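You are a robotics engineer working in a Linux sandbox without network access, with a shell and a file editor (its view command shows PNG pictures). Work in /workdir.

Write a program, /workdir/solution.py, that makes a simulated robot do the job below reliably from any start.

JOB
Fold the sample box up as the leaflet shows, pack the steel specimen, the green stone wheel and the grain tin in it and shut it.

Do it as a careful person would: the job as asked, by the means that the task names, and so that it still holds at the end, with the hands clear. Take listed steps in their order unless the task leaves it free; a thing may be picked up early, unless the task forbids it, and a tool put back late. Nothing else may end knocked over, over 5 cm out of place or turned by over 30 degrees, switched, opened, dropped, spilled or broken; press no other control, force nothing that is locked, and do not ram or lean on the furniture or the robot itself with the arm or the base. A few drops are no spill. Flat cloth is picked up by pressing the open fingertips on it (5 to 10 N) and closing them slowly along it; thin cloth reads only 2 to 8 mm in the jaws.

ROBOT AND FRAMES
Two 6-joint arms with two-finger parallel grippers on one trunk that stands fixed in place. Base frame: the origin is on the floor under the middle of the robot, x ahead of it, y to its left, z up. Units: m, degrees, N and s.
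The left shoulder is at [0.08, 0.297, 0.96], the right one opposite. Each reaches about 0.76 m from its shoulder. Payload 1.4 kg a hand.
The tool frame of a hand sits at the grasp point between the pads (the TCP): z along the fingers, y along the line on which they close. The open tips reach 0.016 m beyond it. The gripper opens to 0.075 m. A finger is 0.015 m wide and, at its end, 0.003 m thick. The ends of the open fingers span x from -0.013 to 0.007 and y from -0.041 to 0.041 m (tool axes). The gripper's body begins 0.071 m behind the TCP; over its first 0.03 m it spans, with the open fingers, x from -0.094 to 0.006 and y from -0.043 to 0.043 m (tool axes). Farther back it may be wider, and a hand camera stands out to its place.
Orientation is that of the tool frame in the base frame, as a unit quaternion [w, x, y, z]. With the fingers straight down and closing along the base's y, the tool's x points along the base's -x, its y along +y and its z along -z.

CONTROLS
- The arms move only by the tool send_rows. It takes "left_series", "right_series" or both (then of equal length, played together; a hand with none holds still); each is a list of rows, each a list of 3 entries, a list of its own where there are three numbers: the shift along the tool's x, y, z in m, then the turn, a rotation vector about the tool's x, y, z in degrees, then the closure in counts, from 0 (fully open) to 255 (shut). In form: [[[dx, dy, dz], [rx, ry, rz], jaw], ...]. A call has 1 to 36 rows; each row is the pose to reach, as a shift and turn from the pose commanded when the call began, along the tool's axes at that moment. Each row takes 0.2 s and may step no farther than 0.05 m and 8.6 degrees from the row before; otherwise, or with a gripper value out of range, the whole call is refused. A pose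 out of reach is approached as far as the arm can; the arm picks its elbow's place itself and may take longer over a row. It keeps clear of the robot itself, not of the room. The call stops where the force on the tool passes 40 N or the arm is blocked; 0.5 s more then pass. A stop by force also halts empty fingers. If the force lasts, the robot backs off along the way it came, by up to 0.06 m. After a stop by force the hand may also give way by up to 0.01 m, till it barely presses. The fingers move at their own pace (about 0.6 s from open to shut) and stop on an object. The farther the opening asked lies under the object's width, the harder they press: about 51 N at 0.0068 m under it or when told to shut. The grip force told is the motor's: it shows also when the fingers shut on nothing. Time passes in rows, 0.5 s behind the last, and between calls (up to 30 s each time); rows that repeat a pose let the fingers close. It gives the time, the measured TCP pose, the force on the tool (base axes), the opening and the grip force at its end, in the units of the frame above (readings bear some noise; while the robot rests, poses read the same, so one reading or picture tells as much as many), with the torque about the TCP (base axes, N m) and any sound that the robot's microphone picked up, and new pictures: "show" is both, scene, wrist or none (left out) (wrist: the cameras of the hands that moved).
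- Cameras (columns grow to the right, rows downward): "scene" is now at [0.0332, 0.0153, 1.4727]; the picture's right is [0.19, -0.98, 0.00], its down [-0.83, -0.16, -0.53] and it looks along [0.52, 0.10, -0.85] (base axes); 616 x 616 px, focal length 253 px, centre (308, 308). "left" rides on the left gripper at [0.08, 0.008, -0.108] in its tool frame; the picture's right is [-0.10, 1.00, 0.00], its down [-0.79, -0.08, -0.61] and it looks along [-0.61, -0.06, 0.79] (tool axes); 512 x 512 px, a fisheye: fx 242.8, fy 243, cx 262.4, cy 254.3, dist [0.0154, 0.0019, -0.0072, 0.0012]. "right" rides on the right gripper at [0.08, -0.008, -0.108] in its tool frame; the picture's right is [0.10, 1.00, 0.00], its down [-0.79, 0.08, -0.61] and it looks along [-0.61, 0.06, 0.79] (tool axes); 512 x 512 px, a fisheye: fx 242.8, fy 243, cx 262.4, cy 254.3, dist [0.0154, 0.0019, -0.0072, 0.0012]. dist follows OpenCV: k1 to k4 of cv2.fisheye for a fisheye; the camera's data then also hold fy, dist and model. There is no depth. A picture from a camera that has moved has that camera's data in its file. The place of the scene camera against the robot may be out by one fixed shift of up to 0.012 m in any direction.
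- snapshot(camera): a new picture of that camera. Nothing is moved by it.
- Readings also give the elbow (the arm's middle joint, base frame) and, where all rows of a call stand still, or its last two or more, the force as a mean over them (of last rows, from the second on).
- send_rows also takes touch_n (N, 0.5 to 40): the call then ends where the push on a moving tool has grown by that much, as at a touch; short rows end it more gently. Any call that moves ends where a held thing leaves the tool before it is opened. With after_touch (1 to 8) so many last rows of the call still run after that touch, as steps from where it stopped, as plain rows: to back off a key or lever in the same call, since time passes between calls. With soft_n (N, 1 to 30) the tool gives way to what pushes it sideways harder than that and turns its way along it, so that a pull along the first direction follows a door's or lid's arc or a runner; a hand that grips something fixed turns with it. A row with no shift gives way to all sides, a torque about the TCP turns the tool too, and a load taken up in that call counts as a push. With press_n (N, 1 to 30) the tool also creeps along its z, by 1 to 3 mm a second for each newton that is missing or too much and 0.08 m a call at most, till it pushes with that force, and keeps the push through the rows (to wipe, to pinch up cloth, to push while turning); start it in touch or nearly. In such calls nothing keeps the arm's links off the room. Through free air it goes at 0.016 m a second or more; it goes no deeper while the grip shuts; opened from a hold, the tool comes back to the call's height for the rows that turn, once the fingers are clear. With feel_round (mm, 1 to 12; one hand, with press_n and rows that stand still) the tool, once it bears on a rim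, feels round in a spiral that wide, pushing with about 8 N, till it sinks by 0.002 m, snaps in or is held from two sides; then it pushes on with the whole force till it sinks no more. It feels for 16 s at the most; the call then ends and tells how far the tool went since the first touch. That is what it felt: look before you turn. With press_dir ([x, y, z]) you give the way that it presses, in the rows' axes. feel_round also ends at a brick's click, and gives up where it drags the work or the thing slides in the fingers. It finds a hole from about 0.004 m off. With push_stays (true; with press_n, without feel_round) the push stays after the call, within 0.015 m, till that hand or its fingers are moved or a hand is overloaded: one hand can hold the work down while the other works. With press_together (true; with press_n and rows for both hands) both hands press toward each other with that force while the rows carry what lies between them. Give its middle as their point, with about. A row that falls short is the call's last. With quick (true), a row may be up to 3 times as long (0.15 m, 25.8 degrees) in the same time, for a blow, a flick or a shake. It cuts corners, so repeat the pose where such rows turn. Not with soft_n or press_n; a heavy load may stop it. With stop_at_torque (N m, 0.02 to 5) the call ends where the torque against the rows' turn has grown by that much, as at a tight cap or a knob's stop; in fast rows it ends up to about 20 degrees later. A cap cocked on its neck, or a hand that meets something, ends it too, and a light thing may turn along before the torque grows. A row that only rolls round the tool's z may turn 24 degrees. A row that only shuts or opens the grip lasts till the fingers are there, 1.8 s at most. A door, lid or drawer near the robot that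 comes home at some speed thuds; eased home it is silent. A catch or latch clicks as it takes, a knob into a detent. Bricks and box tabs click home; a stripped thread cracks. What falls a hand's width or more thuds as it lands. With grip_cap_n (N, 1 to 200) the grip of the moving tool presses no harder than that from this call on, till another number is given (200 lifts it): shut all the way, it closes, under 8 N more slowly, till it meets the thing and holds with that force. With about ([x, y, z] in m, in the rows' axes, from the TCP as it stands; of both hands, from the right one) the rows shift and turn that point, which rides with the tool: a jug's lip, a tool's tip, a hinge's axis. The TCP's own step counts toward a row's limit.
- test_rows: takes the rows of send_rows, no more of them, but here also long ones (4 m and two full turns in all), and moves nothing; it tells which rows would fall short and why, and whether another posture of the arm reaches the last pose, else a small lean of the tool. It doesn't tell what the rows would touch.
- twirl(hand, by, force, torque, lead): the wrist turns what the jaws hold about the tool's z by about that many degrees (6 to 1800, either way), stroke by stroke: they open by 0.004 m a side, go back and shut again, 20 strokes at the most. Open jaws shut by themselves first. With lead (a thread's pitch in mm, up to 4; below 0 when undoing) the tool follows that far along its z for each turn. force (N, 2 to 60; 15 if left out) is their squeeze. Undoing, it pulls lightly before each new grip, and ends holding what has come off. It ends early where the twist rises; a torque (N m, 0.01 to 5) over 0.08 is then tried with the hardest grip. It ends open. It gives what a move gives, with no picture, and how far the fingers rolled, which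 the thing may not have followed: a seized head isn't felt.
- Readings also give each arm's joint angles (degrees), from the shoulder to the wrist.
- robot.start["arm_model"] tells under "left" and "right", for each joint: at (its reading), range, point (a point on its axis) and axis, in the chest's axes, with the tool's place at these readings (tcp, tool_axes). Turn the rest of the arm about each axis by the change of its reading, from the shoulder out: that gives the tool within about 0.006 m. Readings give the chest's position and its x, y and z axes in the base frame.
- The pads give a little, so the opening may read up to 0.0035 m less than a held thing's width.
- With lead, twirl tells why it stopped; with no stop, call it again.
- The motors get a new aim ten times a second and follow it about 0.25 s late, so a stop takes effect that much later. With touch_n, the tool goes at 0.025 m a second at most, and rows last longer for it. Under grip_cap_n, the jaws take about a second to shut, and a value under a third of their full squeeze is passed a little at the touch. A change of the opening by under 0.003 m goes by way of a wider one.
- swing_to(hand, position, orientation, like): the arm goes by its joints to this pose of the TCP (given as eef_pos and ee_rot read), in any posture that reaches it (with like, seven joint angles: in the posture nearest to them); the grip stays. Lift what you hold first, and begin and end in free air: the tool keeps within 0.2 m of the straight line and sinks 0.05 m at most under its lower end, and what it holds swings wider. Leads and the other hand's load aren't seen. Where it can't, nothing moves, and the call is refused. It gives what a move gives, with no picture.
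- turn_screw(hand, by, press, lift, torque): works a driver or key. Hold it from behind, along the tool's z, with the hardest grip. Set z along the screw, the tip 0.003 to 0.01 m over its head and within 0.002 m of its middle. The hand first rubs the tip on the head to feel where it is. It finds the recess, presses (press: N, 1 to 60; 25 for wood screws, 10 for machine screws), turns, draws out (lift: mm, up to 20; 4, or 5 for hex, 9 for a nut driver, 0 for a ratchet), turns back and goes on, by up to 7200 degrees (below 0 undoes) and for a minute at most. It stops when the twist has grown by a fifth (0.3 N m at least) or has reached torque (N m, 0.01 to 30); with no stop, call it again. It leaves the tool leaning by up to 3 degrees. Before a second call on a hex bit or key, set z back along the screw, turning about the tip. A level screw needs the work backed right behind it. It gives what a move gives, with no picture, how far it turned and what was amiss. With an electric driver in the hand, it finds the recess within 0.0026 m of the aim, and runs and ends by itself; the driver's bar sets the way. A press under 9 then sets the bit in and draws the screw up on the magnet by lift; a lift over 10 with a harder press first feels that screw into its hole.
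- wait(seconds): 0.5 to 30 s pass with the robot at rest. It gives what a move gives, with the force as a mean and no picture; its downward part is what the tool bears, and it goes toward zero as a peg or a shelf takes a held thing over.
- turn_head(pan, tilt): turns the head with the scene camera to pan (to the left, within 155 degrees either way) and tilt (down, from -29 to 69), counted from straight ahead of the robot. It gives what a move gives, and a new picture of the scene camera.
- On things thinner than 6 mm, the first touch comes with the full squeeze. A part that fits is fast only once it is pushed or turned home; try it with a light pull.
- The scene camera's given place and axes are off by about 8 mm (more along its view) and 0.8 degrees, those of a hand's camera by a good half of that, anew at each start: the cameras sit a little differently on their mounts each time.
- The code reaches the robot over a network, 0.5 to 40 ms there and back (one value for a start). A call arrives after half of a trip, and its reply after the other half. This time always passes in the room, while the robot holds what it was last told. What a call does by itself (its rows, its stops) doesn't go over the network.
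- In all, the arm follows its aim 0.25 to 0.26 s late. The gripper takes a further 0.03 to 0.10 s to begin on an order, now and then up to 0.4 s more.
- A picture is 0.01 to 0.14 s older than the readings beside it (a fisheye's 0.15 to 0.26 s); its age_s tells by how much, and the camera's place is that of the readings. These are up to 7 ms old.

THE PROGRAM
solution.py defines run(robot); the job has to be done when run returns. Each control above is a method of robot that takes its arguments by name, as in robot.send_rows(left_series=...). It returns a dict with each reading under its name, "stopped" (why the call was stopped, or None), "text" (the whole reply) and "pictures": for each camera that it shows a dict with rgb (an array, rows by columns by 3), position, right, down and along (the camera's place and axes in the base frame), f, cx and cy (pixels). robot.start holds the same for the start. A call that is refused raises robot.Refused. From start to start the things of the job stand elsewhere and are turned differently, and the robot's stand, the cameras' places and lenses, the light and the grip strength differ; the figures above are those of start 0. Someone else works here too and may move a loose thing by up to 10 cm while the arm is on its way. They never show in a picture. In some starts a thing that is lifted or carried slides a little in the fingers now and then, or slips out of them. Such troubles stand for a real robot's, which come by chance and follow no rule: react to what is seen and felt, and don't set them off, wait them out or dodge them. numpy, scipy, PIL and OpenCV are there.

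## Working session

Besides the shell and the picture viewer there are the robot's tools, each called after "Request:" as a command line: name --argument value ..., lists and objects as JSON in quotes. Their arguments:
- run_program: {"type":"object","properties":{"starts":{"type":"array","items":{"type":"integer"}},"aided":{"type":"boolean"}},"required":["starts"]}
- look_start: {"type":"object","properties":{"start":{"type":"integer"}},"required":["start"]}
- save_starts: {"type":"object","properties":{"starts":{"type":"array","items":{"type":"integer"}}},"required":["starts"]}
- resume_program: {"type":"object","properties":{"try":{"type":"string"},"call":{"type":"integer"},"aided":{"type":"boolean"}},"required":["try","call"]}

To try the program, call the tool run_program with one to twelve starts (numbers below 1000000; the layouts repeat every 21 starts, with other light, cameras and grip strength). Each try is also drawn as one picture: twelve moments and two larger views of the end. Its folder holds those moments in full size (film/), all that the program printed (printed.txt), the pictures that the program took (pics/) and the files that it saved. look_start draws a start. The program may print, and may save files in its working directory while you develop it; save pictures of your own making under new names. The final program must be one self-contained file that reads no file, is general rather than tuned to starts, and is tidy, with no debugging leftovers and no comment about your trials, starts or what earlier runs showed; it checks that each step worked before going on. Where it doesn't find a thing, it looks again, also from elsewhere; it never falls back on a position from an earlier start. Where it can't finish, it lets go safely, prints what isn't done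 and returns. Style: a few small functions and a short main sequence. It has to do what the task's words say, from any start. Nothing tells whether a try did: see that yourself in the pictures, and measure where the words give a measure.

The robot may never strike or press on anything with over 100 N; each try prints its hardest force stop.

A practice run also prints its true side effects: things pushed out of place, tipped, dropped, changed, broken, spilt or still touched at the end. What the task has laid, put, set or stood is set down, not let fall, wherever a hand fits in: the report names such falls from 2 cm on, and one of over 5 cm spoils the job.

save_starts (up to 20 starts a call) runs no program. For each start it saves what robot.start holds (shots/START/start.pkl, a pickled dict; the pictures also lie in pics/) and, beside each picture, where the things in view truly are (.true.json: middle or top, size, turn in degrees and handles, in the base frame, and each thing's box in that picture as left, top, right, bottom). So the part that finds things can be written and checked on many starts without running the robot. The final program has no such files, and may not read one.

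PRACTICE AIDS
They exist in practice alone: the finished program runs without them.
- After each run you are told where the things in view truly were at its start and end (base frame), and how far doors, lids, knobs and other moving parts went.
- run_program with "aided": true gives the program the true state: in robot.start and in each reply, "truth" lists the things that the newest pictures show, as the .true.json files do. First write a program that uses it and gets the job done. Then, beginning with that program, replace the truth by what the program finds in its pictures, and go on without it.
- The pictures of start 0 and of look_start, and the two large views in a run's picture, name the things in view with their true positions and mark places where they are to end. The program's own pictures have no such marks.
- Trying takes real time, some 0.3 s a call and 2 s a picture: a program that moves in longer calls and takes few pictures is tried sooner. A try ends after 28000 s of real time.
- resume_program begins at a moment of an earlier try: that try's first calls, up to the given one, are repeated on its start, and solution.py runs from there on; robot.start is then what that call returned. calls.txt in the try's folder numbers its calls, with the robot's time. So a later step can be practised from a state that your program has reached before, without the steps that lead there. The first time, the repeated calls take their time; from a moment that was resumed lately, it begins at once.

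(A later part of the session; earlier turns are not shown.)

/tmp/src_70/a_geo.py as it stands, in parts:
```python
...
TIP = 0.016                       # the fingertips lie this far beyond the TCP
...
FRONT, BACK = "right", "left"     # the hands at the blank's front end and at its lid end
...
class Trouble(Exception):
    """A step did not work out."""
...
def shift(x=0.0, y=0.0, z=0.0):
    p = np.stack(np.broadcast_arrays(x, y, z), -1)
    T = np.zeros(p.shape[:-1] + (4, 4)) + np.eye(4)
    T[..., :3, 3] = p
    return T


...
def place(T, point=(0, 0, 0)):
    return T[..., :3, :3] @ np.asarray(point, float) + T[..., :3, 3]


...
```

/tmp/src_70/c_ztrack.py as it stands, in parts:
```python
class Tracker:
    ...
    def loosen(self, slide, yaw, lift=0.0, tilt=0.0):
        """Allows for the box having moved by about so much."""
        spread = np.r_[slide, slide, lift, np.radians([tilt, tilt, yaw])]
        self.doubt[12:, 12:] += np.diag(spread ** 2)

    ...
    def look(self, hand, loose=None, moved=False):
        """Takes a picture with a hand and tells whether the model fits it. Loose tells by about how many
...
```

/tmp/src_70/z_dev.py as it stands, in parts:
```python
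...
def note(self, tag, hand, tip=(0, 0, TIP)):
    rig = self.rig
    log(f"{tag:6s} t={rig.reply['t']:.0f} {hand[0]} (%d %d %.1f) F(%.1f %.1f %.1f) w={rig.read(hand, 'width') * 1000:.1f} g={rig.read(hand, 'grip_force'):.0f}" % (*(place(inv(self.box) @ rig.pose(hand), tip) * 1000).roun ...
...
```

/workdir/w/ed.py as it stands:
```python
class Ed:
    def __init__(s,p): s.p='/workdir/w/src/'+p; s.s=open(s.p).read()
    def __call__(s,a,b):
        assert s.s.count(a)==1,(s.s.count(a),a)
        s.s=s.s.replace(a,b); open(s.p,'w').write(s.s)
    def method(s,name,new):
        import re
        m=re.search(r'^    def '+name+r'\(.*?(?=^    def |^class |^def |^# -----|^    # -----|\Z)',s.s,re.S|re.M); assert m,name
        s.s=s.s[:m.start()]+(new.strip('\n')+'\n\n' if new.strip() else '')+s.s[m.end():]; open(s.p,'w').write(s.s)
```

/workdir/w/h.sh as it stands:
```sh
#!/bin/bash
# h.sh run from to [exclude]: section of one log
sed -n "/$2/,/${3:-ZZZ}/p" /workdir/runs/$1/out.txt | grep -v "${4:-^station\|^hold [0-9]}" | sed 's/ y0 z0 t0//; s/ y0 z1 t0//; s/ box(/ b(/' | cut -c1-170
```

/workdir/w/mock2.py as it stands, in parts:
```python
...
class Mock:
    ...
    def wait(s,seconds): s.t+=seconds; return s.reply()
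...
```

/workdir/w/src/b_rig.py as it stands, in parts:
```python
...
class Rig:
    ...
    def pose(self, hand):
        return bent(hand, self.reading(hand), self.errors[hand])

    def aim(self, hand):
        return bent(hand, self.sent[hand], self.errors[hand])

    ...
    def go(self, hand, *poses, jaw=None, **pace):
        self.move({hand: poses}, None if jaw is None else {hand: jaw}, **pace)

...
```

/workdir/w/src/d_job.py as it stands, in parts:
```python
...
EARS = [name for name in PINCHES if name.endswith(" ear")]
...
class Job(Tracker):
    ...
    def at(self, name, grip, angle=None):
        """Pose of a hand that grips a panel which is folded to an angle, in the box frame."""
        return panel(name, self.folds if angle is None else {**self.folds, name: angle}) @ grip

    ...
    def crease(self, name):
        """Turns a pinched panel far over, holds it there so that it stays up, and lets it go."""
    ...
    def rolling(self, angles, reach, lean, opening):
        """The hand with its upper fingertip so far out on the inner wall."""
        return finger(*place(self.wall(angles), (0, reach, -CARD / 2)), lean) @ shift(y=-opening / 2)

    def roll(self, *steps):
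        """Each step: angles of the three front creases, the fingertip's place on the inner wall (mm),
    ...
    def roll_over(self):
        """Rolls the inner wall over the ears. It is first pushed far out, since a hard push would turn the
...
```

```bash
cd /workdir/w; for s in 076_start3 071_start3 076_start14 076_start11 076_start0 076_start1 076_start9 076_start12 076_start13 071_start2 071_start6 071_start8 071_start10; do echo "# $s: $(sed -n '/==== near back/,/==== steel/p' /workdir/runs/$s/out.txt | grep -o '==== back\| [Ee]b=[0-9-]*\| B=[0-9]*\| lid=[0-9]*' | sed 's/==== /|/; s/ back / b/; s/ front / f/' | tr -d '\n' | sed 's/ \(B\|lid\)=[0-9]\b//g')"; done; sed -n 1,75p src/a_geo.py
```

```text
# 076_start3:  eb=11 eb=151 eb=87 Eb=10 Eb=136 Eb=80 lid= B= B= lid= B= lid= B= lid= B= B= lid= lid= B= lid=|back lid=16 B=31 lid=82 lid=41 B=11
# 071_start3:  eb=11 eb=151 eb=87 Eb=10 Eb=132 Eb=78 lid= B= B= lid= B= lid= lid= B= lid= lid= B= lid=|back lid=18 B=22 lid=87 lid=44
# 076_start14:  eb=11 eb=151 eb=87 Eb=10 Eb=143 Eb=84
# 076_start11:  eb=11 eb=152 eb=87 Eb=10 Eb=147 Eb=86
# 076_start0:  eb=11 eb=152 eb=88 Eb=10 Eb=150 Eb=86 B= B= lid= B= lid= lid= B= lid= B= lid=|back lid=13 B=82 B=38
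# 076_start1:  eb=11 eb=151 eb=87 Eb=10 Eb=151 Eb=86 lid= B= B= lid= B= lid= lid= B= B= lid= lid= B=|back lid=14 B=82 B=37
# 076_start9:  eb=11 eb=150 eb=87 Eb=11 Eb=145 Eb=85 B= B= lid= B= B= lid= B= lid= lid= B= lid=|back lid=13 B=83 B=38
# 076_start12:  eb=12 eb=152 eb=88 Eb=10 Eb=144 Eb=84 lid= B= B= lid= B= lid= B= B= B= lid= lid= B= lid=|back lid=13 B=82 lid=10 B=38
# 076_start13:  eb=11 eb=152 eb=87 Eb=10 Eb=146 Eb=85 lid= B= B= lid= B= lid= B= B= lid= lid= B=|back B=20 lid=13 B=86 B=40
# 071_start2:  eb=11 eb=151 eb=87 Eb=10 Eb=149 Eb=86 lid= B= B= lid= B= lid= B= B= lid= lid= B=|back lid=12 B=81 B=37
# 071_start6:  eb=11 eb=151 eb=87 Eb=10 Eb=145 Eb=85 lid= B= B= lid= B= lid= B= lid= B= lid= B= B= lid=|back lid=12 B=86 B=38
# 071_start8:  eb=11 eb=151 eb=87 Eb=11 Eb=148 Eb=87 B= lid= B= B= B= lid= lid= B= lid= lid= B=|back lid=12 B=83 B=38
# 071_start10:  eb=12 eb=152 eb=88 Eb=10 Eb=151 Eb=86 lid= B= B= lid= B= lid= B= B= lid= lid= B=|back lid=12 B=79 B=36
"""Folds the sample box as the leaflet shows, packs the three goods and shuts it.

All planning is done for a blank whose lid points to the robot's left; if it points
to the right, Rig mirrors the whole world. Poses are 4x4 matrices (or arrays of them).
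Box frame: origin on the table under the middle of the base, y toward the lid.
"""
import itertools
import re

import cv2
import numpy as np
from numpy.linalg import inv, norm
from scipy.linalg import block_diag
from scipy.ndimage import median_filter
from scipy.optimize import least_squares
from scipy.spatial import ConvexHull, cKDTree
from scipy.spatial.transform import Rotation

TABLE = 0.74
CARD = 0.003
TIP = 0.016                       # the fingertips lie this far beyond the TCP
SPAN = 0.075                      # widest opening of the jaws
FRONT, BACK = "right", "left"     # the hands at the blank's front end and at its lid end
OTHER = {FRONT: BACK, BACK: FRONT}
X, Y, Z = np.eye(3)


class Trouble(Exception):
    """A step did not work out."""


# ---------------------------------------------------------------- poses

def shift(x=0.0, y=0.0, z=0.0):
    p = np.stack(np.broadcast_arrays(x, y, z), -1)
    T = np.zeros(p.shape[:-1] + (4, 4)) + np.eye(4)
    T[..., :3, 3] = p
    return T


def spin(axis, degrees):
    a = np.radians(degrees)
    T = np.zeros(np.shape(a) + (4, 4)) + np.eye(4)
    i, j = ("xyz".index(axis) + 1) % 3, ("xyz".index(axis) + 2) % 3
    T[..., i, i] = T[..., j, j] = np.cos(a)
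    T[..., j, i], T[..., i, j] = np.sin(a), -np.sin(a)
    return T


def twist(move, turn):
    T = shift(*np.moveaxis(move, -1, 0))
    T[..., :3, :3] = Rotation.from_rotvec(np.array(turn)).as_matrix()
    return T


def turn_of(T):
    return Rotation.from_matrix(T[:3, :3]).as_rotvec()


def apply(T, points):
    return np.asarray(points) @ np.swapaxes(T[..., :3, :3], -1, -2) + T[..., None, :3, 3]


def place(T, point=(0, 0, 0)):
    return T[..., :3, :3] @ np.asarray(point, float) + T[..., :3, 3]


def between(A, B, s):
    T = A @ twist((0, 0, 0), turn_of(inv(A) @ B) * s)
    T[:3, 3] = place(A) * (1 - s) + place(B) * s
    return T


def on_table(x, y, yaw):
    return shift(x, y, TABLE) @ spin("z", yaw)
```

```bash
cd /workdir/w; ./h.sh 076_start3 "==== far back ear" "==== near front" XXX; ./h.sh 071_start3 "==== far back ear" "==== near front" XXX; ./h.sh 076_start1 "==== far back ear" "==== near front" XXX;  ./h.sh 076_start14 "==== far front ear" "==== end" XXX; ./h.sh 076_start13 "==== far front ear" "==== end" XXX; sed -n 75,251p src/a_geo.py
```

```text
==== far back ear (call 133)
station [ 0.365 -0.04 ] -7.0 slack 21.0
look137 l 242/11 d(5 -1 0|0 -0 -1) S:90/88 Eb:-22/-23 b(-2 0) y1 z0 t0 
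gape   t=254 l (94 99 21.7) F(2.5 -1.9 -0.6) w=45.1 g=0 b(-2 0) y1 z0 t0 
pinch  t=255 l (79 100 21.5) F(2.2 -1.3 2.2) w=1.9 g=58 b(2 0) Eb=10 
stop   t=262 l (52 46 24.6) F(0.1 3.2 4.7) w=2.8 g=59 b(-7 0) y3 z2 t1 Eb=136 F=1 
free   t=272 l (40 72 65.2) F(-0.2 -0.4 -0.7) w=25.0 g=0 b(-7 0) y3 z1 t0 Eb=80 
look145 l 179/10 d(-6 1 0|-0 -0 2) Eb:84/80 b(-2 -1) y1 z1 t0 
==== near front ear (call 146)
==== far back ear (call 130)
station [ 0.35 -0.04] -7.0 slack 24.0
look134 l 244/20 d(5 -1 0|0 -0 -1) S:90/88 Eb:-22/-24 b(-3 0) W=1 
gape   t=249 l (94 101 22.5) F(2.0 -0.5 0.3) w=44.9 g=0 b(-3 0) 
pinch  t=251 l (79 100 20.7) F(1.0 -1.9 1.3) w=2.0 g=59 b(2 0) y-1 z1 t0 S=91 Eb=10 T=9 
stop   t=257 l (47 49 24.4) F(-1.3 2.8 5.0) w=3.0 g=59 b(-9 0) y4 z2 t1 S=86 Eb=132 F=1 
free   t=267 l (41 71 67.0) F(0.8 -0.1 -0.2) w=24.8 g=0 b(-9 0) y4 z1 t0 Eb=78 
look142 l 181/7 d(-10 2 0|-0 0 3) Eb:83/78 b(-3 -2) y1 z1 t0 
==== near front ear (call 143)
==== far back ear (call 154)
station [0.356 0.013] -13.0 slack 22.0
look158 l 304/12 d(4 1 0|0 0 -1) S:89/88 Eb:-21/-23 b(-3 -1) 
gape   t=286 l (96 101 22.7) F(-0.6 -0.1 -0.6) w=45.2 g=0 b(-3 -1) 
pinch  t=287 l (80 102 23.8) F(1.0 0.5 1.9) w=1.9 g=58 b(5 -1) y-1 z0 t0 Ef=-21 Eb=10 
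stop   t=293 l (68 32 24.2) F(-0.5 -0.1 3.3) w=1.9 g=58 b(4 -1) y-1 z0 t0 Eb=151 
free   t=304 l (40 71 65.3) F(0.6 0.4 -0.1) w=25.1 g=0 b(4 -1) y-1 z1 t0 Eb=86 
look166 l 276/18 d(-3 0 0|0 -0 -0) Eb:84/86 b(1 -1) 
==== near front ear (call 167)
==== far front ear (call 130)
station [0.35 0.11] -7.0 slack 22.0
look134 l 256/12 d(4 -2 0|-0 0 0) S:88/87 Ef:-18/-18 b(-3 -1) 
gape   t=252 l (92 -95 33.2) F(-2.4 1.5 0.6) w=45.0 g=0 b(-3 -1) 
pinch  t=254 l (68 -90 28.5) F(2.7 -1.0 -0.7) w=2.3 g=56 b(-3 0) Ef=29 
stop   t=259 l (63 -48 28.5) F(2.6 -3.5 1.3) w=2.4 g=56 b(-2 2) y-1 z1 t0 Ef=132 
free   t=268 l (49 -69 74.7) F(-1.6 1.2 -0.0) w=24.7 g=0 b(-2 2) y-1 z1 t0 Ef=78 
look142 l 260/5 d(-1 1 0|0 -0 -1) Ef:82/78 b(0 -1) y1 z1 t0 
==== end (call 143)
==== far front ear (call 139)
station [0.35 0.11] -7.0 slack 22.0
look143 l 226/9 d(5 1 0|-0 0 0) S:88/86 Ef:-13/-13 b(1 2) T=1 
gape   t=268 l (90 -98 31.2) F(-1.6 1.1 -0.1) w=45.1 g=0 b(1 2) 
pinch  t=270 l (67 -93 32.7) F(1.6 -0.9 2.3) w=2.1 g=52 b(1 3) Ef=30 
stop   t=275 l (62 -39 32.4) F(-2.2 1.1 3.6) w=2.1 g=53 b(1 3) y0 z2 t1 Ef=142 F=1 
free   t=284 l (50 -71 74.1) F(-1.3 -0.2 -0.6) w=24.7 g=0 b(2 3) Ef=82 
look151 l 191/8 d(-2 0 0|-0 0 -0) Ef:83/82 b(3 3) y1 z1 t0 
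==== end (call 152)
    return shift(x, y, TABLE) @ spin("z", yaw)


def yaw_of(T):
    return np.degrees(np.arctan2(-T[..., 0, 1], T[..., 1, 1]))


def planar(T):
    return shift(T[0, 3], T[1, 3]) @ spin("z", yaw_of(T))


def finger(x, y, z, lean=0.0, toward=90.0, camera=180.0):
    """Tool with its tips at a point, leaning so that they point toward one heading,
    and with its camera toward another."""
    tilt = spin("z", toward) @ spin("y", -np.asarray(lean, float)) @ spin("z", np.subtract(camera, toward))
    return shift(x, y, z) @ tilt @ spin("x", 180) @ shift(z=-TIP)


def pinch(u, v, slant, side):
    """Tool that pinches a panel from its free edge, in the panel's frame: tips at (u, v)."""
    T = np.eye(4)
    T[:3, :3] = np.c_[side * X, side * Z, -Y]
    return shift(u, v) @ spin("z", slant) @ T @ shift(z=-TIP)


# ---------------------------------------------------------------- the blank

def mirrored(half):
    return half + [(-u, v) for u, v in half[::-1]]


def handed(outline, sign):
    return [(sign * u, v) for u, v in outline[::sign]]


def ear(length):
    return [(22, 0), (22, length - 21), (12, length), (-22, length), (-22, 0)]


WING = [(60, 0), (55, 10), (45, 20.5), (33, 29), (17, 37), (-45, 37), (-60, 0)]

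# name: parent, middle of the hinge (mm), heading away from it, outline about the hinge (mm)
SHEET = {
    "base": (None, (0, 0), 90, mirrored([(81.5, -71.5), (81.5, 71.5)])),
    "front wall": ("base", (0, -71.5), -90, mirrored([(82, 0), (82, 48.2)])),
    "wall top": ("front wall", (0, -119.7), -90, mirrored([(78.5, 0), (78, 6.7)])),
    "inner wall": ("wall top", (0, -126.4), -90, mirrored([(78, 0), (75.5, 44.6)])),
    "back wall": ("base", (0, 71.5), 90, mirrored([(82, 0), (82, 48)])),
    "lid": ("back wall", (0, 119.5), 90, mirrored([(77, 0), (77, 132.9)])),
    "flap": ("lid", (0, 252.4), 90, mirrored([(69, 0), (56, 40)])),
}
for side, s in (("far", 1), ("near", -1)):
    SHEET[side + " side"] = ("base", (s * 81.5, 0), 90 - s * 90, mirrored([(68, 0), (68, 48)]))
    SHEET[side + " front ear"] = (side + " side", (s * 106, -68), -90, handed(ear(57.3), -s))
    SHEET[side + " back ear"] = (side + " side", (s * 106, 68), 90, handed(ear(55.3), s))
    SHEET[side + " wing"] = ("lid", (s * 77, 186), 90 - s * 90, handed(WING, s))
    SHEET[side + " tab"] = ("inner wall", (s * 45, -171), -90, mirrored([(17.5, 0), (16, 2.7)]))


PANELS = list(SHEET)
FLAT = {name: shift(x / 1000, y / 1000, CARD / 2) @ spin("z", heading - 90)
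        for name, (_, (x, y), heading, _) in SHEET.items()}
HINGE = {name: inv(FLAT[parent]) @ FLAT[name] for name, (parent, *_) in SHEET.items() if parent}
CREASES = [name for name in HINGE if "tab" not in name]


def panel(name, folds):
    """Frame of a panel in the box frame: x along its hinge, y outward, z off its inner face."""
    if name == "base":
        return FLAT[name]
    return panel(SHEET[name][0], folds) @ HINGE[name] @ spin("x", folds.get(name, 0))


def all_panels(folds):
    return np.stack(np.broadcast_arrays(*(panel(name, folds) for name in PANELS)), -3)


def corners(folds):
    return np.vstack([apply(panel(name, folds), [(u / 1000, v / 1000, 0) for u, v in SHEET[name][3]])
                      for name in SHEET])


# ---------------------------------------------------------------- the arms

SHOULDER = {"left": np.array([0.06, 0.3, 0.96]), "right": np.array([0.06, -0.3, 0.96])}
UPPER, LOWER, WRIST, ELBOW_SET = 0.264, 0.2522, 0.074, 13.76
LIMITS = np.array([145, 115, 85, 87.3, 87.3, 117.3])
STIFFNESS = np.radians([80, 80, 80, 10, 10, 10])      # N m per degree
LINKS = (((0, 0, 0), "z"), ((0.02, 0, 0), "y"), ((0, 0, 0.264), "y"),
         ((0.245, 0, 0.06), "y"), ((WRIST, 0, 0), "z"), ((0, 0, 0), "x"))
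FLANGE = shift(0.1663, 0, -0.044) @ spin("y", 90)


def joints(hand, T):
    """Joint angles for tool poses, and how much of the arm's length is left over."""
    w = place(T @ inv(FLANGE)) - SHOULDER[hand]
    swing = np.degrees(np.arctan2(w[..., 1], w[..., 0]))
    R = spin("z", -swing) @ T
    pitch = np.arctan2(-R[..., 2, 2], R[..., 0, 2])
    yaw = np.degrees(np.arcsin(np.clip(R[..., 1, 2], -1, 1)))
    R = spin("z", -yaw) @ spin("y", -np.degrees(pitch)) @ R
    roll = np.degrees(np.arctan2(R[..., 2, 1], R[..., 1, 1]))
    out = np.hypot(w[..., 0], w[..., 1]) - WRIST * np.cos(pitch) - 0.02
    up = w[..., 2] + WRIST * np.sin(pitch)
    bend = np.arccos(np.clip((out ** 2 + up ** 2 - UPPER ** 2 - LOWER ** 2) / (2 * UPPER * LOWER), -1, 1))
    lift = np.degrees(np.arctan2(out, up) - np.arctan2(LOWER * np.sin(bend), UPPER + LOWER * np.cos(bend)))
    elbow = np.degrees(bend) + ELBOW_SET - 90
    q = np.stack([swing, lift, elbow, np.degrees(pitch) - lift - elbow, yaw, roll], -1)
    return q, UPPER + LOWER - np.hypot(out, up)


def links(hand, q):
    """Frames of the six joints and of the tool."""
    frames = [shift(*SHOULDER[hand])]
    for i, (offset, axis) in enumerate(LINKS):
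        frames.append(frames[-1] @ shift(*offset) @ spin(axis, q[..., i]))
    return frames[1:] + [frames[-1] @ FLANGE]


def bent(hand, T, errors):
    """Where a tool pose gets to when the joints are off by some degrees."""
    return links(hand, joints(hand, T)[0] + errors)[-1]


def within_limits(hand, T):
    """Tool poses, turned about the fingertips as far as the ends of the wrist's joints demand."""
    if (abs(joints(hand, T)[0]) <= LIMITS).all():
        return T
    tips = place(T, (0, 0, TIP))
    for _ in range(4):
        reached = links(hand, np.clip(joints(hand, T)[0], -LIMITS, LIMITS))[-1]
        T = shift(*0.6 * (tips - place(reached, (0, 0, TIP))).T) @ reached
    return reached


def pushing(hand, T, force, tip=(0, 0, TIP)):
    """The command under which the soft arm stands at T and pushes with a force."""
    torque = [(np.cross(place(T, tip) - place(F), force) * F[..., :3, "xyz".index(axis)]).sum(-1)
              for F, (_, axis) in zip(links(hand, joints(hand, T)[0]), LINKS)]
    return bent(hand, T, np.stack(torque, -1) / STIFFNESS)


def balls(hand, T, opening=0.01):
    """Centres and radii of balls that cover the hand and the forearm."""
    body = [(-0.044, 0, z, 0.033) for z in (-0.185, -0.155, -0.125)]
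    body += [(x, y, -0.086, 0.021) for x in (-0.078, -0.044, -0.01) for y in (-0.028, 0, 0.028)]
    body += [(0.039, 0, -0.137, 0.009), (0.066, 0, -0.126, 0.009), (0.088, 0, -0.118, 0.022)]
    body += [(x, s * (opening / 2 + y), z, r) for s in (-1, 1) for x, y, z, r in
             ((-0.01, 0.007, -0.03, 0.013), (-0.008, 0.01, -0.058, 0.016), (-0.045, 0.006, -0.05, 0.014),
              (-0.032, 0.004, -0.024, 0.009), (-0.066, 0.007, -0.06, 0.012))]
    body = np.array(body)
    frames = links(hand, joints(hand, T)[0])
    forearm = apply(frames[2], np.linspace((0, 0, 0), LINKS[3][0], 4))
    motor = apply(frames[3], [(WRIST, 0, 0.045), (WRIST, 0, 0.075)])
    return (np.concatenate([apply(T, body[:, :3]), forearm, motor], -2),
            np.r_[body[:, 3], 0.055, 0.045, 0.045, 0.05, 0.036, 0.036])


def to_body(points):
    return np.hypot(np.maximum(points[..., 0] - 0.155, 0), np.maximum(points[..., 2] - 0.895, 0))


def slack(hand, T, room, opening=0.01, other=None, solid=True):
    """How far tool poses are from the joint limits, the robot's body, the room and the other
    hand's poses, in degrees or millimetres, whichever is least."""
    q, spare = joints(hand, T)
    centres, radii = balls(hand, T, opening)
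    gaps = [to_body(centres) - radii]
    if solid:
        gaps += [centres[..., 2] - radii - TABLE + 0.015, room.to_things(centres) - radii + 0.01]
    if other is not None:
        theirs, their_radii = balls(OTHER[hand], other)
        squares = ((centres ** 2).sum(-1)[..., None] + (theirs ** 2).sum(-1)[..., None, :]
                   - 2 * centres @ np.swapaxes(theirs, -1, -2))
        gaps.append((np.sqrt(np.maximum(squares, 0)) - their_radii).min(-1) - radii - 0.008)
    limits = [88 - abs(q[..., 3]), 88 - abs(q[..., 4]), 118 - abs(q[..., 5]), 82 - q[..., 2], spare * 1000]
    return np.min(np.broadcast_arrays(*limits, *(g.min(-1) * 1000 for g in gaps)), 0)
```

```bash
cd /workdir/w; cat src/b_rig.py src/c_ztrack.py
```

```text
# ---------------------------------------------------------------- the robot

class Rig:
    """Moves the hands through poses, in the real world or in its mirror image."""

    def __init__(self, robot):
        self.robot, self.reply = robot, robot.start
        self.glass, self.real = np.eye(4), {FRONT: FRONT, BACK: BACK}
        self.errors = {hand: np.zeros(6) for hand in OTHER}     # true joint angles less their readings
        self.sent = {hand: self.reading(hand) for hand in OTHER}
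        self.jaw = {hand: SPAN for hand in OTHER}
        self.astray = set()       # hands whose command is only known roughly
        self.clicks = 0

    def mirror(self):
        glass = np.diag([1.0, -1, 1, 1])
        self.glass, self.real = glass @ self.glass, {hand: self.real[OTHER[hand]] for hand in OTHER}
        self.sent = {hand: glass @ self.sent[OTHER[hand]] @ glass for hand in OTHER}
        self.jaw = {hand: self.jaw[OTHER[hand]] for hand in OTHER}

    def read(self, hand, what):
        return self.reply[f"{self.real[hand]}_{what}"]

    def reading(self, hand):
        w, x, y, z = self.read(hand, "ee_rot")
        T = twist(self.read(hand, "eef_pos"), Rotation.from_quat([x, y, z, w]).as_rotvec())
        return self.glass @ T @ self.glass

    def pose(self, hand):
        return bent(hand, self.reading(hand), self.errors[hand])

    def aim(self, hand):
        return bent(hand, self.sent[hand], self.errors[hand])

    def width(self, hand):
        return self.read(hand, "width")

    def force(self, hand):
        return self.glass[:3, :3] @ self.read(hand, "ft_force")

    def move(self, paths, jaws=None, step=0.03, turn=7.0, rest=0, **options):
        """Takes the hands through their lists of poses, in step with each other. A hand's entry
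        in jaws is one opening for the whole way, or one for each pose."""
        rows = {hand: list(zip(bent(hand, np.array(poses), -self.errors[hand]),
                               np.broadcast_to((jaws or {}).get(hand, self.jaw[hand]), len(poses))))
                for hand, poses in paths.items()}
        rows = {hand: found + found[-1:] * rest for hand, found in rows.items()}
        if any(self.jaw[hand] == 0 < found[0][1] for hand, found in rows.items()):
            rows = {hand: [(self.sent[hand], found[0][1])] + found for hand, found in rows.items()}
        idle = {hand: (self.sent[hand], self.jaw[hand]) for hand in OTHER if hand not in rows}
        while any(rows.values()):
            rows = self.subdivide(rows, step, turn)
            rows = self.subdivide({hand: zip(within_limits(hand, np.array([T for T, _ in found])),
                                             [jaw for _, jaw in found]) for hand, found in rows.items()}, 0.049, 8.5)
            done = self.send({hand: found[:36] for hand, found in rows.items()}, options)
            rows = {hand: found[done:] for hand, found in rows.items()}
            if self.reply["stopped"]:
                rows.update({hand: [row] * max(map(len, rows.values())) for hand, row in idle.items()})

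    def subdivide(self, goals, step, turn):
        rows = {hand: [(self.sent[hand], None)] for hand in goals}
        for goal in zip(*goals.values()):
            legs = [(rows[hand][-1][0], B, jaw) for hand, (B, jaw) in zip(goals, goal)]
            count = int(max(max(norm(place(A) - place(B)) / step, np.degrees(norm(turn_of(inv(A) @ B))) / turn)
                            for A, B, _ in legs) - 1e-6) + 1
            for hand, (A, B, jaw) in zip(goals, legs):
                rows[hand] += [(between(A, B, (i + 1) / count), jaw) for i in range(count)]
        return {hand: found[1:] for hand, found in rows.items()}

    def send(self, rows, options):
        """Plays rows, and tells how many of them are done. A row that falls short is skipped, and
        card that slides out of the jaws only interrupts."""
        series = {}
        for hand, found in rows.items():
            steps = [(self.glass @ inv(self.sent[hand]) @ T @ self.glass, jaw) for T, jaw in found]
            series[self.real[hand] + "_series"] = [
                [place(D).tolist(), np.degrees(turn_of(D)).tolist(), int(round(255 * (1 - jaw / SPAN)))]
                for D, jaw in steps]
        self.reply = self.robot.send_rows(**series, **options)
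        self.clicks += str(self.reply.get("heard")).count("click")
        stop = self.reply["stopped"]
        short = {hand: text for key, text in self.reply.items() for hand in rows
                 if key.startswith(self.real[hand]) and "out of reach" in key}
        row = re.search(r"row (\d+)", stop or " ".join(short.values()))
        done = int(row[1]) if row else len(found)
        for hand, found in rows.items():
            self.sent[hand], self.jaw[hand] = found[done - 1]
        if stop or short: log('   FAULT', str(stop)[:70], [v[:110] for v in short.values()], 'of', len(found)); open('stop.txt','a').write(self.reply['text']+'\n')
        if stop:
            self.sent, self.astray = {hand: self.reading(hand) for hand in OTHER}, set()
            if "left the tool" not in stop:
                raise Trouble(stop)
            return done - 1
        for hand in short:
            force = self.force(hand)
            self.sent[hand] = pushing(hand, self.reading(hand), -force * (norm(force) > 4))
            self.astray.add(hand)
        return done

    def go(self, hand, *poses, jaw=None, **pace):
        self.move({hand: poses}, None if jaw is None else {hand: jaw}, **pace)

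    def arch(self, hand, goal, count=6):
        """Poses on the way to a goal by way of the joints, nowhere lower than the straight line."""
        start, end = joints(hand, self.aim(hand))[0], joints(hand, goal)[0]
        s = np.linspace(0, 1, count + 1)[1:-1]
        way = links(hand, start + s[:, None] * (end - start))[-1]
        floor = self.aim(hand)[2, 3] * (1 - s) + goal[2, 3] * s
        way[:, 2, 3] = np.maximum(way[:, 2, 3], floor)
        return [*way, goal]

    def travel(self, goals, jaws=None, rest=0):
        self.move({hand: self.arch(hand, goal) for hand, goal in goals.items()}, jaws, step=0.045, turn=8.4, rest=rest)

    def wait(self, seconds):
        self.reply = self.robot.wait(seconds=seconds)

    def turn_head(self, pan, tilt):
        self.reply = self.robot.turn_head(pan=pan * self.glass[1, 1], tilt=tilt)

    def picture(self, camera):
        if camera in self.astray:
            self.astray.remove(camera)
            self.sent[camera] = self.reading(camera)
        name = self.real.get(camera, camera)
        shot = dict(self.robot.snapshot(camera=name)["pictures"][name])
        for key in ("position", "right", "down", "along"):
            shot[key] = self.glass[:3, :3] @ shot[key]
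        return shot


class Tracker:
    """Keeps the box's pose and folds, and the errors of the arms, up to date from the hand cameras."""

    def __init__(self, rig):
        self.rig, self.box, self.folds = rig, None, dict.fromkeys(CREASES, 0.0)
        self.scene_error = np.eye(4)
        self.errors = np.zeros((2, 6))
        self.mounts = {hand: [] for hand in OTHER}
        self.doubt = np.diag(np.r_[[2.5] * 12, 0.02, 0.02, 1e-4, 1e-3, 1e-3, 0.04] ** 2)

    def loosen(self, slide, yaw, lift=0.0, tilt=0.0):
        """Allows for the box having moved by about so much."""
        spread = np.r_[slide, slide, lift, np.radians([tilt, tilt, yaw])]
        self.doubt[12:, 12:] += np.diag(spread ** 2)

    def lies_at(self, box, slide=0.005, yaw=2):
        """Notes that the box lies on the table at about this pose."""
        self.box = shift(z=TABLE) @ planar(box)
        self.doubt[14:17] = self.doubt[:, 14:17] = 0
        self.loosen(slide, yaw, 0.0007, 0.2)

    def view(self, camera):
        """A new picture, its camera's pose corrected for the errors that are known."""
        rig, view = self.rig, View(self.rig.picture(camera))
        if camera == "scene":
            view.pose = self.scene_error @ view.pose
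            return view
        error = mount_error(view, rig.reading(camera)) if rig.read(camera, "width") > SPAN - 0.001 else None
        if error is not None:
            self.mounts[camera].append(error)
        error = np.median(self.mounts[camera] or [np.zeros(3)], 0)
        view.pose = rig.pose(camera) @ inv(rig.reading(camera)) @ view.pose @ shift(*error)
        return view

    def look(self, hand, loose=None, moved=False):
        """Takes a picture with a hand and tells whether the model fits it. Loose tells by about how many
        degrees creases may be off; a box that may have been moved is searched for if it does not fit."""
        view = self.view(hand)
        if self.adjust(hand, view, loose or {}):
            return True
        if moved:
            box, found = find_box(view, self.folds, place(self.box)[:2], (0.12, 0.12), yaw_of(self.box), 32)
            log("refind", place(inv(self.box) @ box), yaw_of(inv(self.box) @ box), found)
            if found > 0.25:
                self.lies_at(box, 0.008, 2)
                return self.adjust(hand, view, loose or {})
        return False

    def adjust(self, hand, view, loose):
        rig, arm = self.rig, list(OTHER).index(hand)
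        mount, q = inv(rig.pose(hand)) @ view.pose, joints(hand, rig.reading(hand))[0]
        folds = np.array([self.folds[name] for name in CREASES])

        def camera(p):
            return links(hand, q + p[..., 6 * arm:6 * arm + 6] + p[..., 18:24])[-1] @ mount

        def scene(p):
            box = self.box @ twist(p[..., 12:15], p[..., 15:18])
            return (inv(camera(p)) @ box)[..., None, :, :] @ all_panels(dict(zip(CREASES, p[..., 24:].T)))

        mean = np.r_[self.errors.ravel(), np.zeros(12), folds]
        spread = [0.3] * 6 + [loose.get(name, 2.0 if self.folds[name] else 0.2) for name in CREASES]
        own, other = (balls(h, rig.pose(h), rig.read(h, "width")) for h in (hand, OTHER[hand]))
        hands = (apply(inv(view.pose), np.r_[own[0][:12], own[0][15:25], other[0]]),
                 np.r_[own[1][:12], own[1][15:25], other[1]])
        p, covariance, (found, missed) = fit(view, scene, mean, block_diag(self.doubt, np.diag(spread) ** 2), hands)
        self.debug(hand, view, scene, mean, p, hands, found, missed)
        if found.sum() < 25 or found.sum() < 2.5 * missed.sum():
            return False
        self.errors, self.doubt = p[:12].reshape(2, 6), covariance[:18, :18]
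        rig.errors = dict(zip(OTHER, self.errors))
        rig.errors[hand] = rig.errors[hand] + p[18:24]
        self.box = self.box @ twist(p[12:15], p[15:18])
        self.folds = {name: angle if self.folds[name] or name in loose else 0.0
                      for name, angle in zip(CREASES, p[24:])}
        return True
```

```bash
cd /workdir/w; cp -r src /tmp/src_78; python3 - <<'EOF'
import sys; sys.path.insert(0,'/workdir/w')
from ed import Ed
d=Ed('d_job.py')
d('''        self.note("stop", BACK)
        rig.wait(5)
''','''        self.note("stop", BACK)
        for _ in range(2 if name in EARS else 0):
            lag = place(self.box @ self.at(name, grip, utmost)) - place(rig.pose(BACK))
            rig.go(BACK, shift(*np.clip(0.8 * lag[:2], -0.012, 0.012)) @ rig.aim(BACK), rest=1)
            self.note("lag", BACK)
        rig.wait(4 if name in EARS else 5)
''')
d.method('roll_over','''    def roll_over(self):
        """Rolls the inner wall over the ears. It is pushed near its root, so that the wall's top folds and not
        its own crease. That push turns the ears into its way; easing the push under load draws them back."""
        rig = self.rig
        rig.go(FRONT, self.box @ shift(z=0.02) @ self.rolling((32, 1, 14), 0.035, 76, 0.025) @ shift(z=-0.05), rest=1)
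        self.loosen(0.002, 1)
        self.look(FRONT, {"front wall": 5, "wall top": 2, "inner wall": 6})
        rest = self.folds["front wall"], 1, self.folds["inner wall"]
        rig.go(FRONT, self.box @ self.rolling(rest, 0.028, 76, 0.02) @ shift(z=-0.04), jaw=0.02)
        self.roll((rest, 20, 76, 20, 0, 0), ((52, 3, 14), 15, 76, 30, 2, -0.8), ((72, 4, 15), 12, 74, 36, 3, 0),
                  ((90, 6, 16), 12, 68, 42, 4, 1), ((90, 20, 20), 12, 60, 44, 5, 4),
                  ((90, 38, 24), 12, 53, 44, 4.8, 7), ((90, 58, 26), 12, 45, 43, 3.5, 10))
        for i, push in enumerate((3, 2, 1, 0, -1, -2, -3, -1, 1, 3, 5, 3, 1, -1, -3)):
            self.roll(((90, 82, 24), 12, 40, 42, push, 12 + i / 2))
            if place(inv(self.box) @ rig.pose(FRONT), (0, 0.021, TIP))[2] < 0.045:
                break
        else:
            raise Trouble("the top of the front wall does not fold")
        self.roll(((90, 92, 23), 12, 36, 42, max(push - 0.5, -1), 13))
        rig.wait(1.5)
        self.roll(((90, 95, 37), 26, 24, 35, 0, 9), ((90, 95, 50), 35, 10, 31, 0, 10), ((90, 95, 60), 44, 0, 30, 0, 10))
''')
EOF
./mk.sh; python3 mock2.py 8 2>&1 | tail -3; tail -3 /tmp/out.txt
```

```text
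==== end2 (call 295)
fly right up 0.0 back 0.0 free 30.0
mock time 503 calls 299
==== end2 (call 295)
fly right up 0.0 back 0.0 free 30.0
end    t=503 r (-91 -352 210.0) F(0.5 -0.1 -0.3) w=75.0 g=0 box(-66 176) y17 z0 t0 
```

Request:
resume_program --try "076_start3" --call 133 --aided true

```text
start 3: the program ran to its end; ended at 621 s after 218 calls; force stops 0; side effects: none; picture: runs/079_start3/film.png
truly, at the start (base frame, m): sample box middle [0.37, 0.044, 0.741], turned -155.0 degrees; steel specimen middle [0.47, -0.364, 0.75], turned 123.0 degrees; sample box inside top [0.371, 0.042, 0.743], turned -155.0 degrees; green stone wheel middle [0.255, -0.16, 0.749], turned 13.0 degrees; grain tin middle [0.266, 0.233, 0.749], turned -144.0 degrees; sample box right lid wing middle [0.365, -0.168, 0.741], turned to 0.0 degrees (shut 90.0, open 0.0); sample box front wall middle [0.329, 0.131, 0.741], turned to -0.0 degrees (shut 90.0, open 0.0); sample box wall top middle [0.318, 0.155, 0.741], turned to -0.0 degrees (shut 90.0, open 0.0); sample box right front ear middle [0.233, 0.087, 0.741], turned to -0.0 degrees (shut 90.0, open 0.0); sample box inner wall middle [0.306, 0.18, 0.741], turned to 0.0 degrees (shut 90.0, open 0.0); sample box right side middle [0.275, -0.001, 0.741], turned to -0.0 degrees (shut 90.0, open 0.0); sample box right back ear middle [0.315, -0.087, 0.741], turned to 0.0 degrees (shut 90.0, open 0.0); sample box lid middle [0.45, -0.125, 0.741], turned to 0.0 degrees (shut 90.0, open 0.0); sample box left front ear middle [0.424, 0.177, 0.741], turned to -0.0 degrees (shut 90.0, open 0.0); sample box lid flap middle [0.486, -0.202, 0.741], turned to 0.0 degrees (shut 90.0, open 0.0); sample box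 left side middle [0.466, 0.089, 0.741], turned to -0.0 degrees (shut 90.0, open 0.0)
truly, at the end (base frame, m): sample box wall top middle [0.386, 0.115, 0.79], turned to 83.8 degrees (shut 90.0, open 0.0); sample box front wall middle [0.386, 0.118, 0.766], turned to 89.4 degrees (shut 90.0, open 0.0); sample box inner wall middle [0.386, 0.111, 0.767], turned to 95.3 degrees (shut 90.0, open 0.0); sample box lid flap middle [0.386, 0.107, 0.767], turned to 85.7 degrees (shut 90.0, open 0.0); sample box right side middle [0.304, 0.047, 0.766], turned to 89.7 degrees (shut 90.0, open 0.0); sample box right lid wing middle [0.308, 0.042, 0.77], turned to 87.9 degrees (shut 90.0, open 0.0); sample box lid middle [0.385, 0.039, 0.788], turned to 93.9 degrees (shut 90.0, open 0.0); sample box right back ear middle [0.331, -0.022, 0.766], turned to 89.4 degrees (shut 90.0, open 0.0); sample box back wall middle [0.385, -0.026, 0.766], turned to 87.4 degrees (shut 90.0, open 0.0); sample box left side middle [0.467, 0.046, 0.766], turned to 89.7 degrees (shut 90.0, open 0.0)
truly, parts that move: sample box right lid wing turns from 90 (shut) to 0 (open) degrees: 0 at the start, 0 to 153 on the way, 87.9 at the end; sample box front wall turns from 90 (shut) to 0 (open) degrees: -0 at the start, -7.6 to 91.9 on the way, 89.4 at the end; sample box wall top turns from 90 (shut) to 0 (open) degrees: -0 at the start, -0.3 to 97.1 on the way, 83.8 at the end; sample box right front ear turns from 90 (shut) to 0 (open) degrees: -0 at the start, -39.5 to 141.6 on the way, 89.6 at the end; sample box inner wall turns from 90 (shut) to 0 (open) degrees: 0 at the start, -0.1 to 108.1 on the way, 95.3 at the end; sample box right side turns from 90 (shut) to 0 (open) degrees: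 -0 at the start, -0 to 151.3 on the way, 89.7 at the end; sample box right back ear turns from 90 (shut) to 0 (open) degrees: 0 at the start, -40.1 to 151.1 on the way, 89.4 at the end; sample box lid turns from 90 (shut) to 0 (open) degrees: 0 at the start, -5.7 to 93.9 on the way, 93.9 at the end
```

```bash
cd /workdir/w; R=$(ls /workdir/runs | tail -1); grep "^stop\|^lag\|^free" /workdir/runs/$R/out.txt | head -13 | cut -c1-130; ./h.sh $R "==== roll" "==== seat" | tail -n +7 | cut -c1-130; ./h.sh $R "==== back" "==== steel"; tail -3 /workdir/runs/$R/out.txt
```

```text
stop   t=263 l (57 42 24.1) F(1.8 2.3 4.2) w=2.6 g=59 box(-4 0) y2 z1 t1 Eb=140 
lag    t=264 l (56 41 25.5) F(-2.6 3.8 3.9) w=2.6 g=58 box(-4 0) y2 z2 t2 F=2 
lag    t=265 l (58 41 27.3) F(-3.6 4.7 4.2) w=2.4 g=59 box(-4 0) y2 z3 t2 S=85 
free   t=274 l (40 68 65.7) F(1.2 -0.6 -0.3) w=25.1 g=0 box(-4 0) y2 z1 t0 Eb=83 F=0 
stop   t=291 l (-65 -41 30.2) F(-1.1 0.9 3.5) w=2.2 g=59 box(-3 3) y1 z3 t2 ef=142 F=2 
lag    t=292 l (-65 -41 29.9) F(-0.2 1.9 2.9) w=2.2 g=59 box(-3 3) y1 z3 t2 
lag    t=293 l (-65 -40 29.8) F(-1.3 1.0 2.8) w=2.2 g=59 box(-3 3) y1 z3 t2 
free   t=301 l (-58 -72 76.8) F(1.3 -1.3 0.4) w=24.8 g=0 box(-2 3) y1 z1 t0 ef=81 F=0 
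stop   t=315 l (62 -40 37.3) F(-2.3 1.8 5.5) w=1.9 g=58 box(0 3) y0 z2 t2 Ef=142 F=1 
lag    t=316 l (62 -40 37.4) F(0.4 1.6 5.1) w=1.9 g=59 box(0 3) y0 z2 t2 
lag    t=316 l (62 -40 37.4) F(-0.9 0.8 4.9) w=1.9 g=60 box(0 3) y0 z3 t2 
free   t=325 l (47 -69 74.7) F(-1.4 1.3 -0.2) w=24.9 g=0 box(0 3) y0 z1 t0 Ef=81 F=0 
free   t=343 r (6 -154 73.9) F(1.0 0.6 -0.7) w=25.1 g=0 box(0 -3) y0 z0 t0 F=33 I=11 
roll   t=354 r (-1 -59 69.3) F(-0.3 -3.4 3.6) w=44.6 g=2 b(0 -2) Ef=97 ef=96 T=12 I=24 
roll   t=355 r (-1 -54 64.7) F(-0.3 -3.2 6.1) w=44.6 g=2 b(0 -2) Ef=106 ef=103 T=24 I=29 
roll   t=356 r (-1 -50 55.1) F(0.5 -0.6 7.7) w=43.5 g=3 b(0 -2) Ef=101 ef=99 T=49 I=33 
roll   t=357 r (-1 -49 50.6) F(0.5 -1.8 10.6) w=42.6 g=4 b(0 -2) T=56 I=39 
roll   t=358 r (-1 -50 49.9) F(-0.1 1.4 9.5) w=42.6 g=4 b(0 -2) 
roll   t=359 r (0 -56 38.2) F(0.1 4.2 5.9) w=42.6 g=3 b(0 -2) S=89 s=89 Ef=89 ef=89 F=87 T=88 I=42 
roll   t=360 r (0 -57 35.9) F(-0.8 2.0 8.4) w=42.6 g=3 b(0 -2) I=49 
roll   t=363 r (0 -51 19.3) F(-0.3 1.5 4.1) w=35.0 g=2 b(0 -2) T=97 I=55 
roll   t=364 r (-1 -50 6.4) F(-0.1 1.5 3.5) w=31.1 g=1 b(0 -3) I=62 
roll   t=366 r (-1 -47 4.8) F(-0.0 -0.3 7.4) w=30.2 g=0 b(0 -3) I=61 
==== seat (call 212)
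==== back (call 270)
under  t=472 l (-2 202 15.8) F(2.0 0.6 -0.7) w=0.0 g=45 b(0 -4) y0 z19 t15 
down   t=473 l (0 176 49.4) F(1.1 0.9 -1.3) w=0.0 g=46 b(1 -3) y0 z2 t1 lid=13 
rise   t=475 l (-1 67 108.0) F(0.1 1.1 -0.5) w=0.0 g=45 b(1 -4) y0 z2 t1 B=85 lid=8 
left   t=481 l (-2 243 76.6) F(-0.8 -1.2 1.0) w=0.0 g=45 b(1 -4) lid=0 
fly left up 0.0 back 0.0 free 22.0
look280 r 300/6 d(2 -4 0|0 0 0) B:38/39 lid:5/0 b(-1 0) y-1 z0 t0 B=39 
==== steel specimen (call 281)
==== end2 (call 347)
fly right up 0.0 back 0.0 free 30.0
end    t=621 r (-98 -352 208.8) F(1.5 -0.8 0.4) w=74.8 g=0 box(-1 -2) y0 z0 t0 B=87 
```

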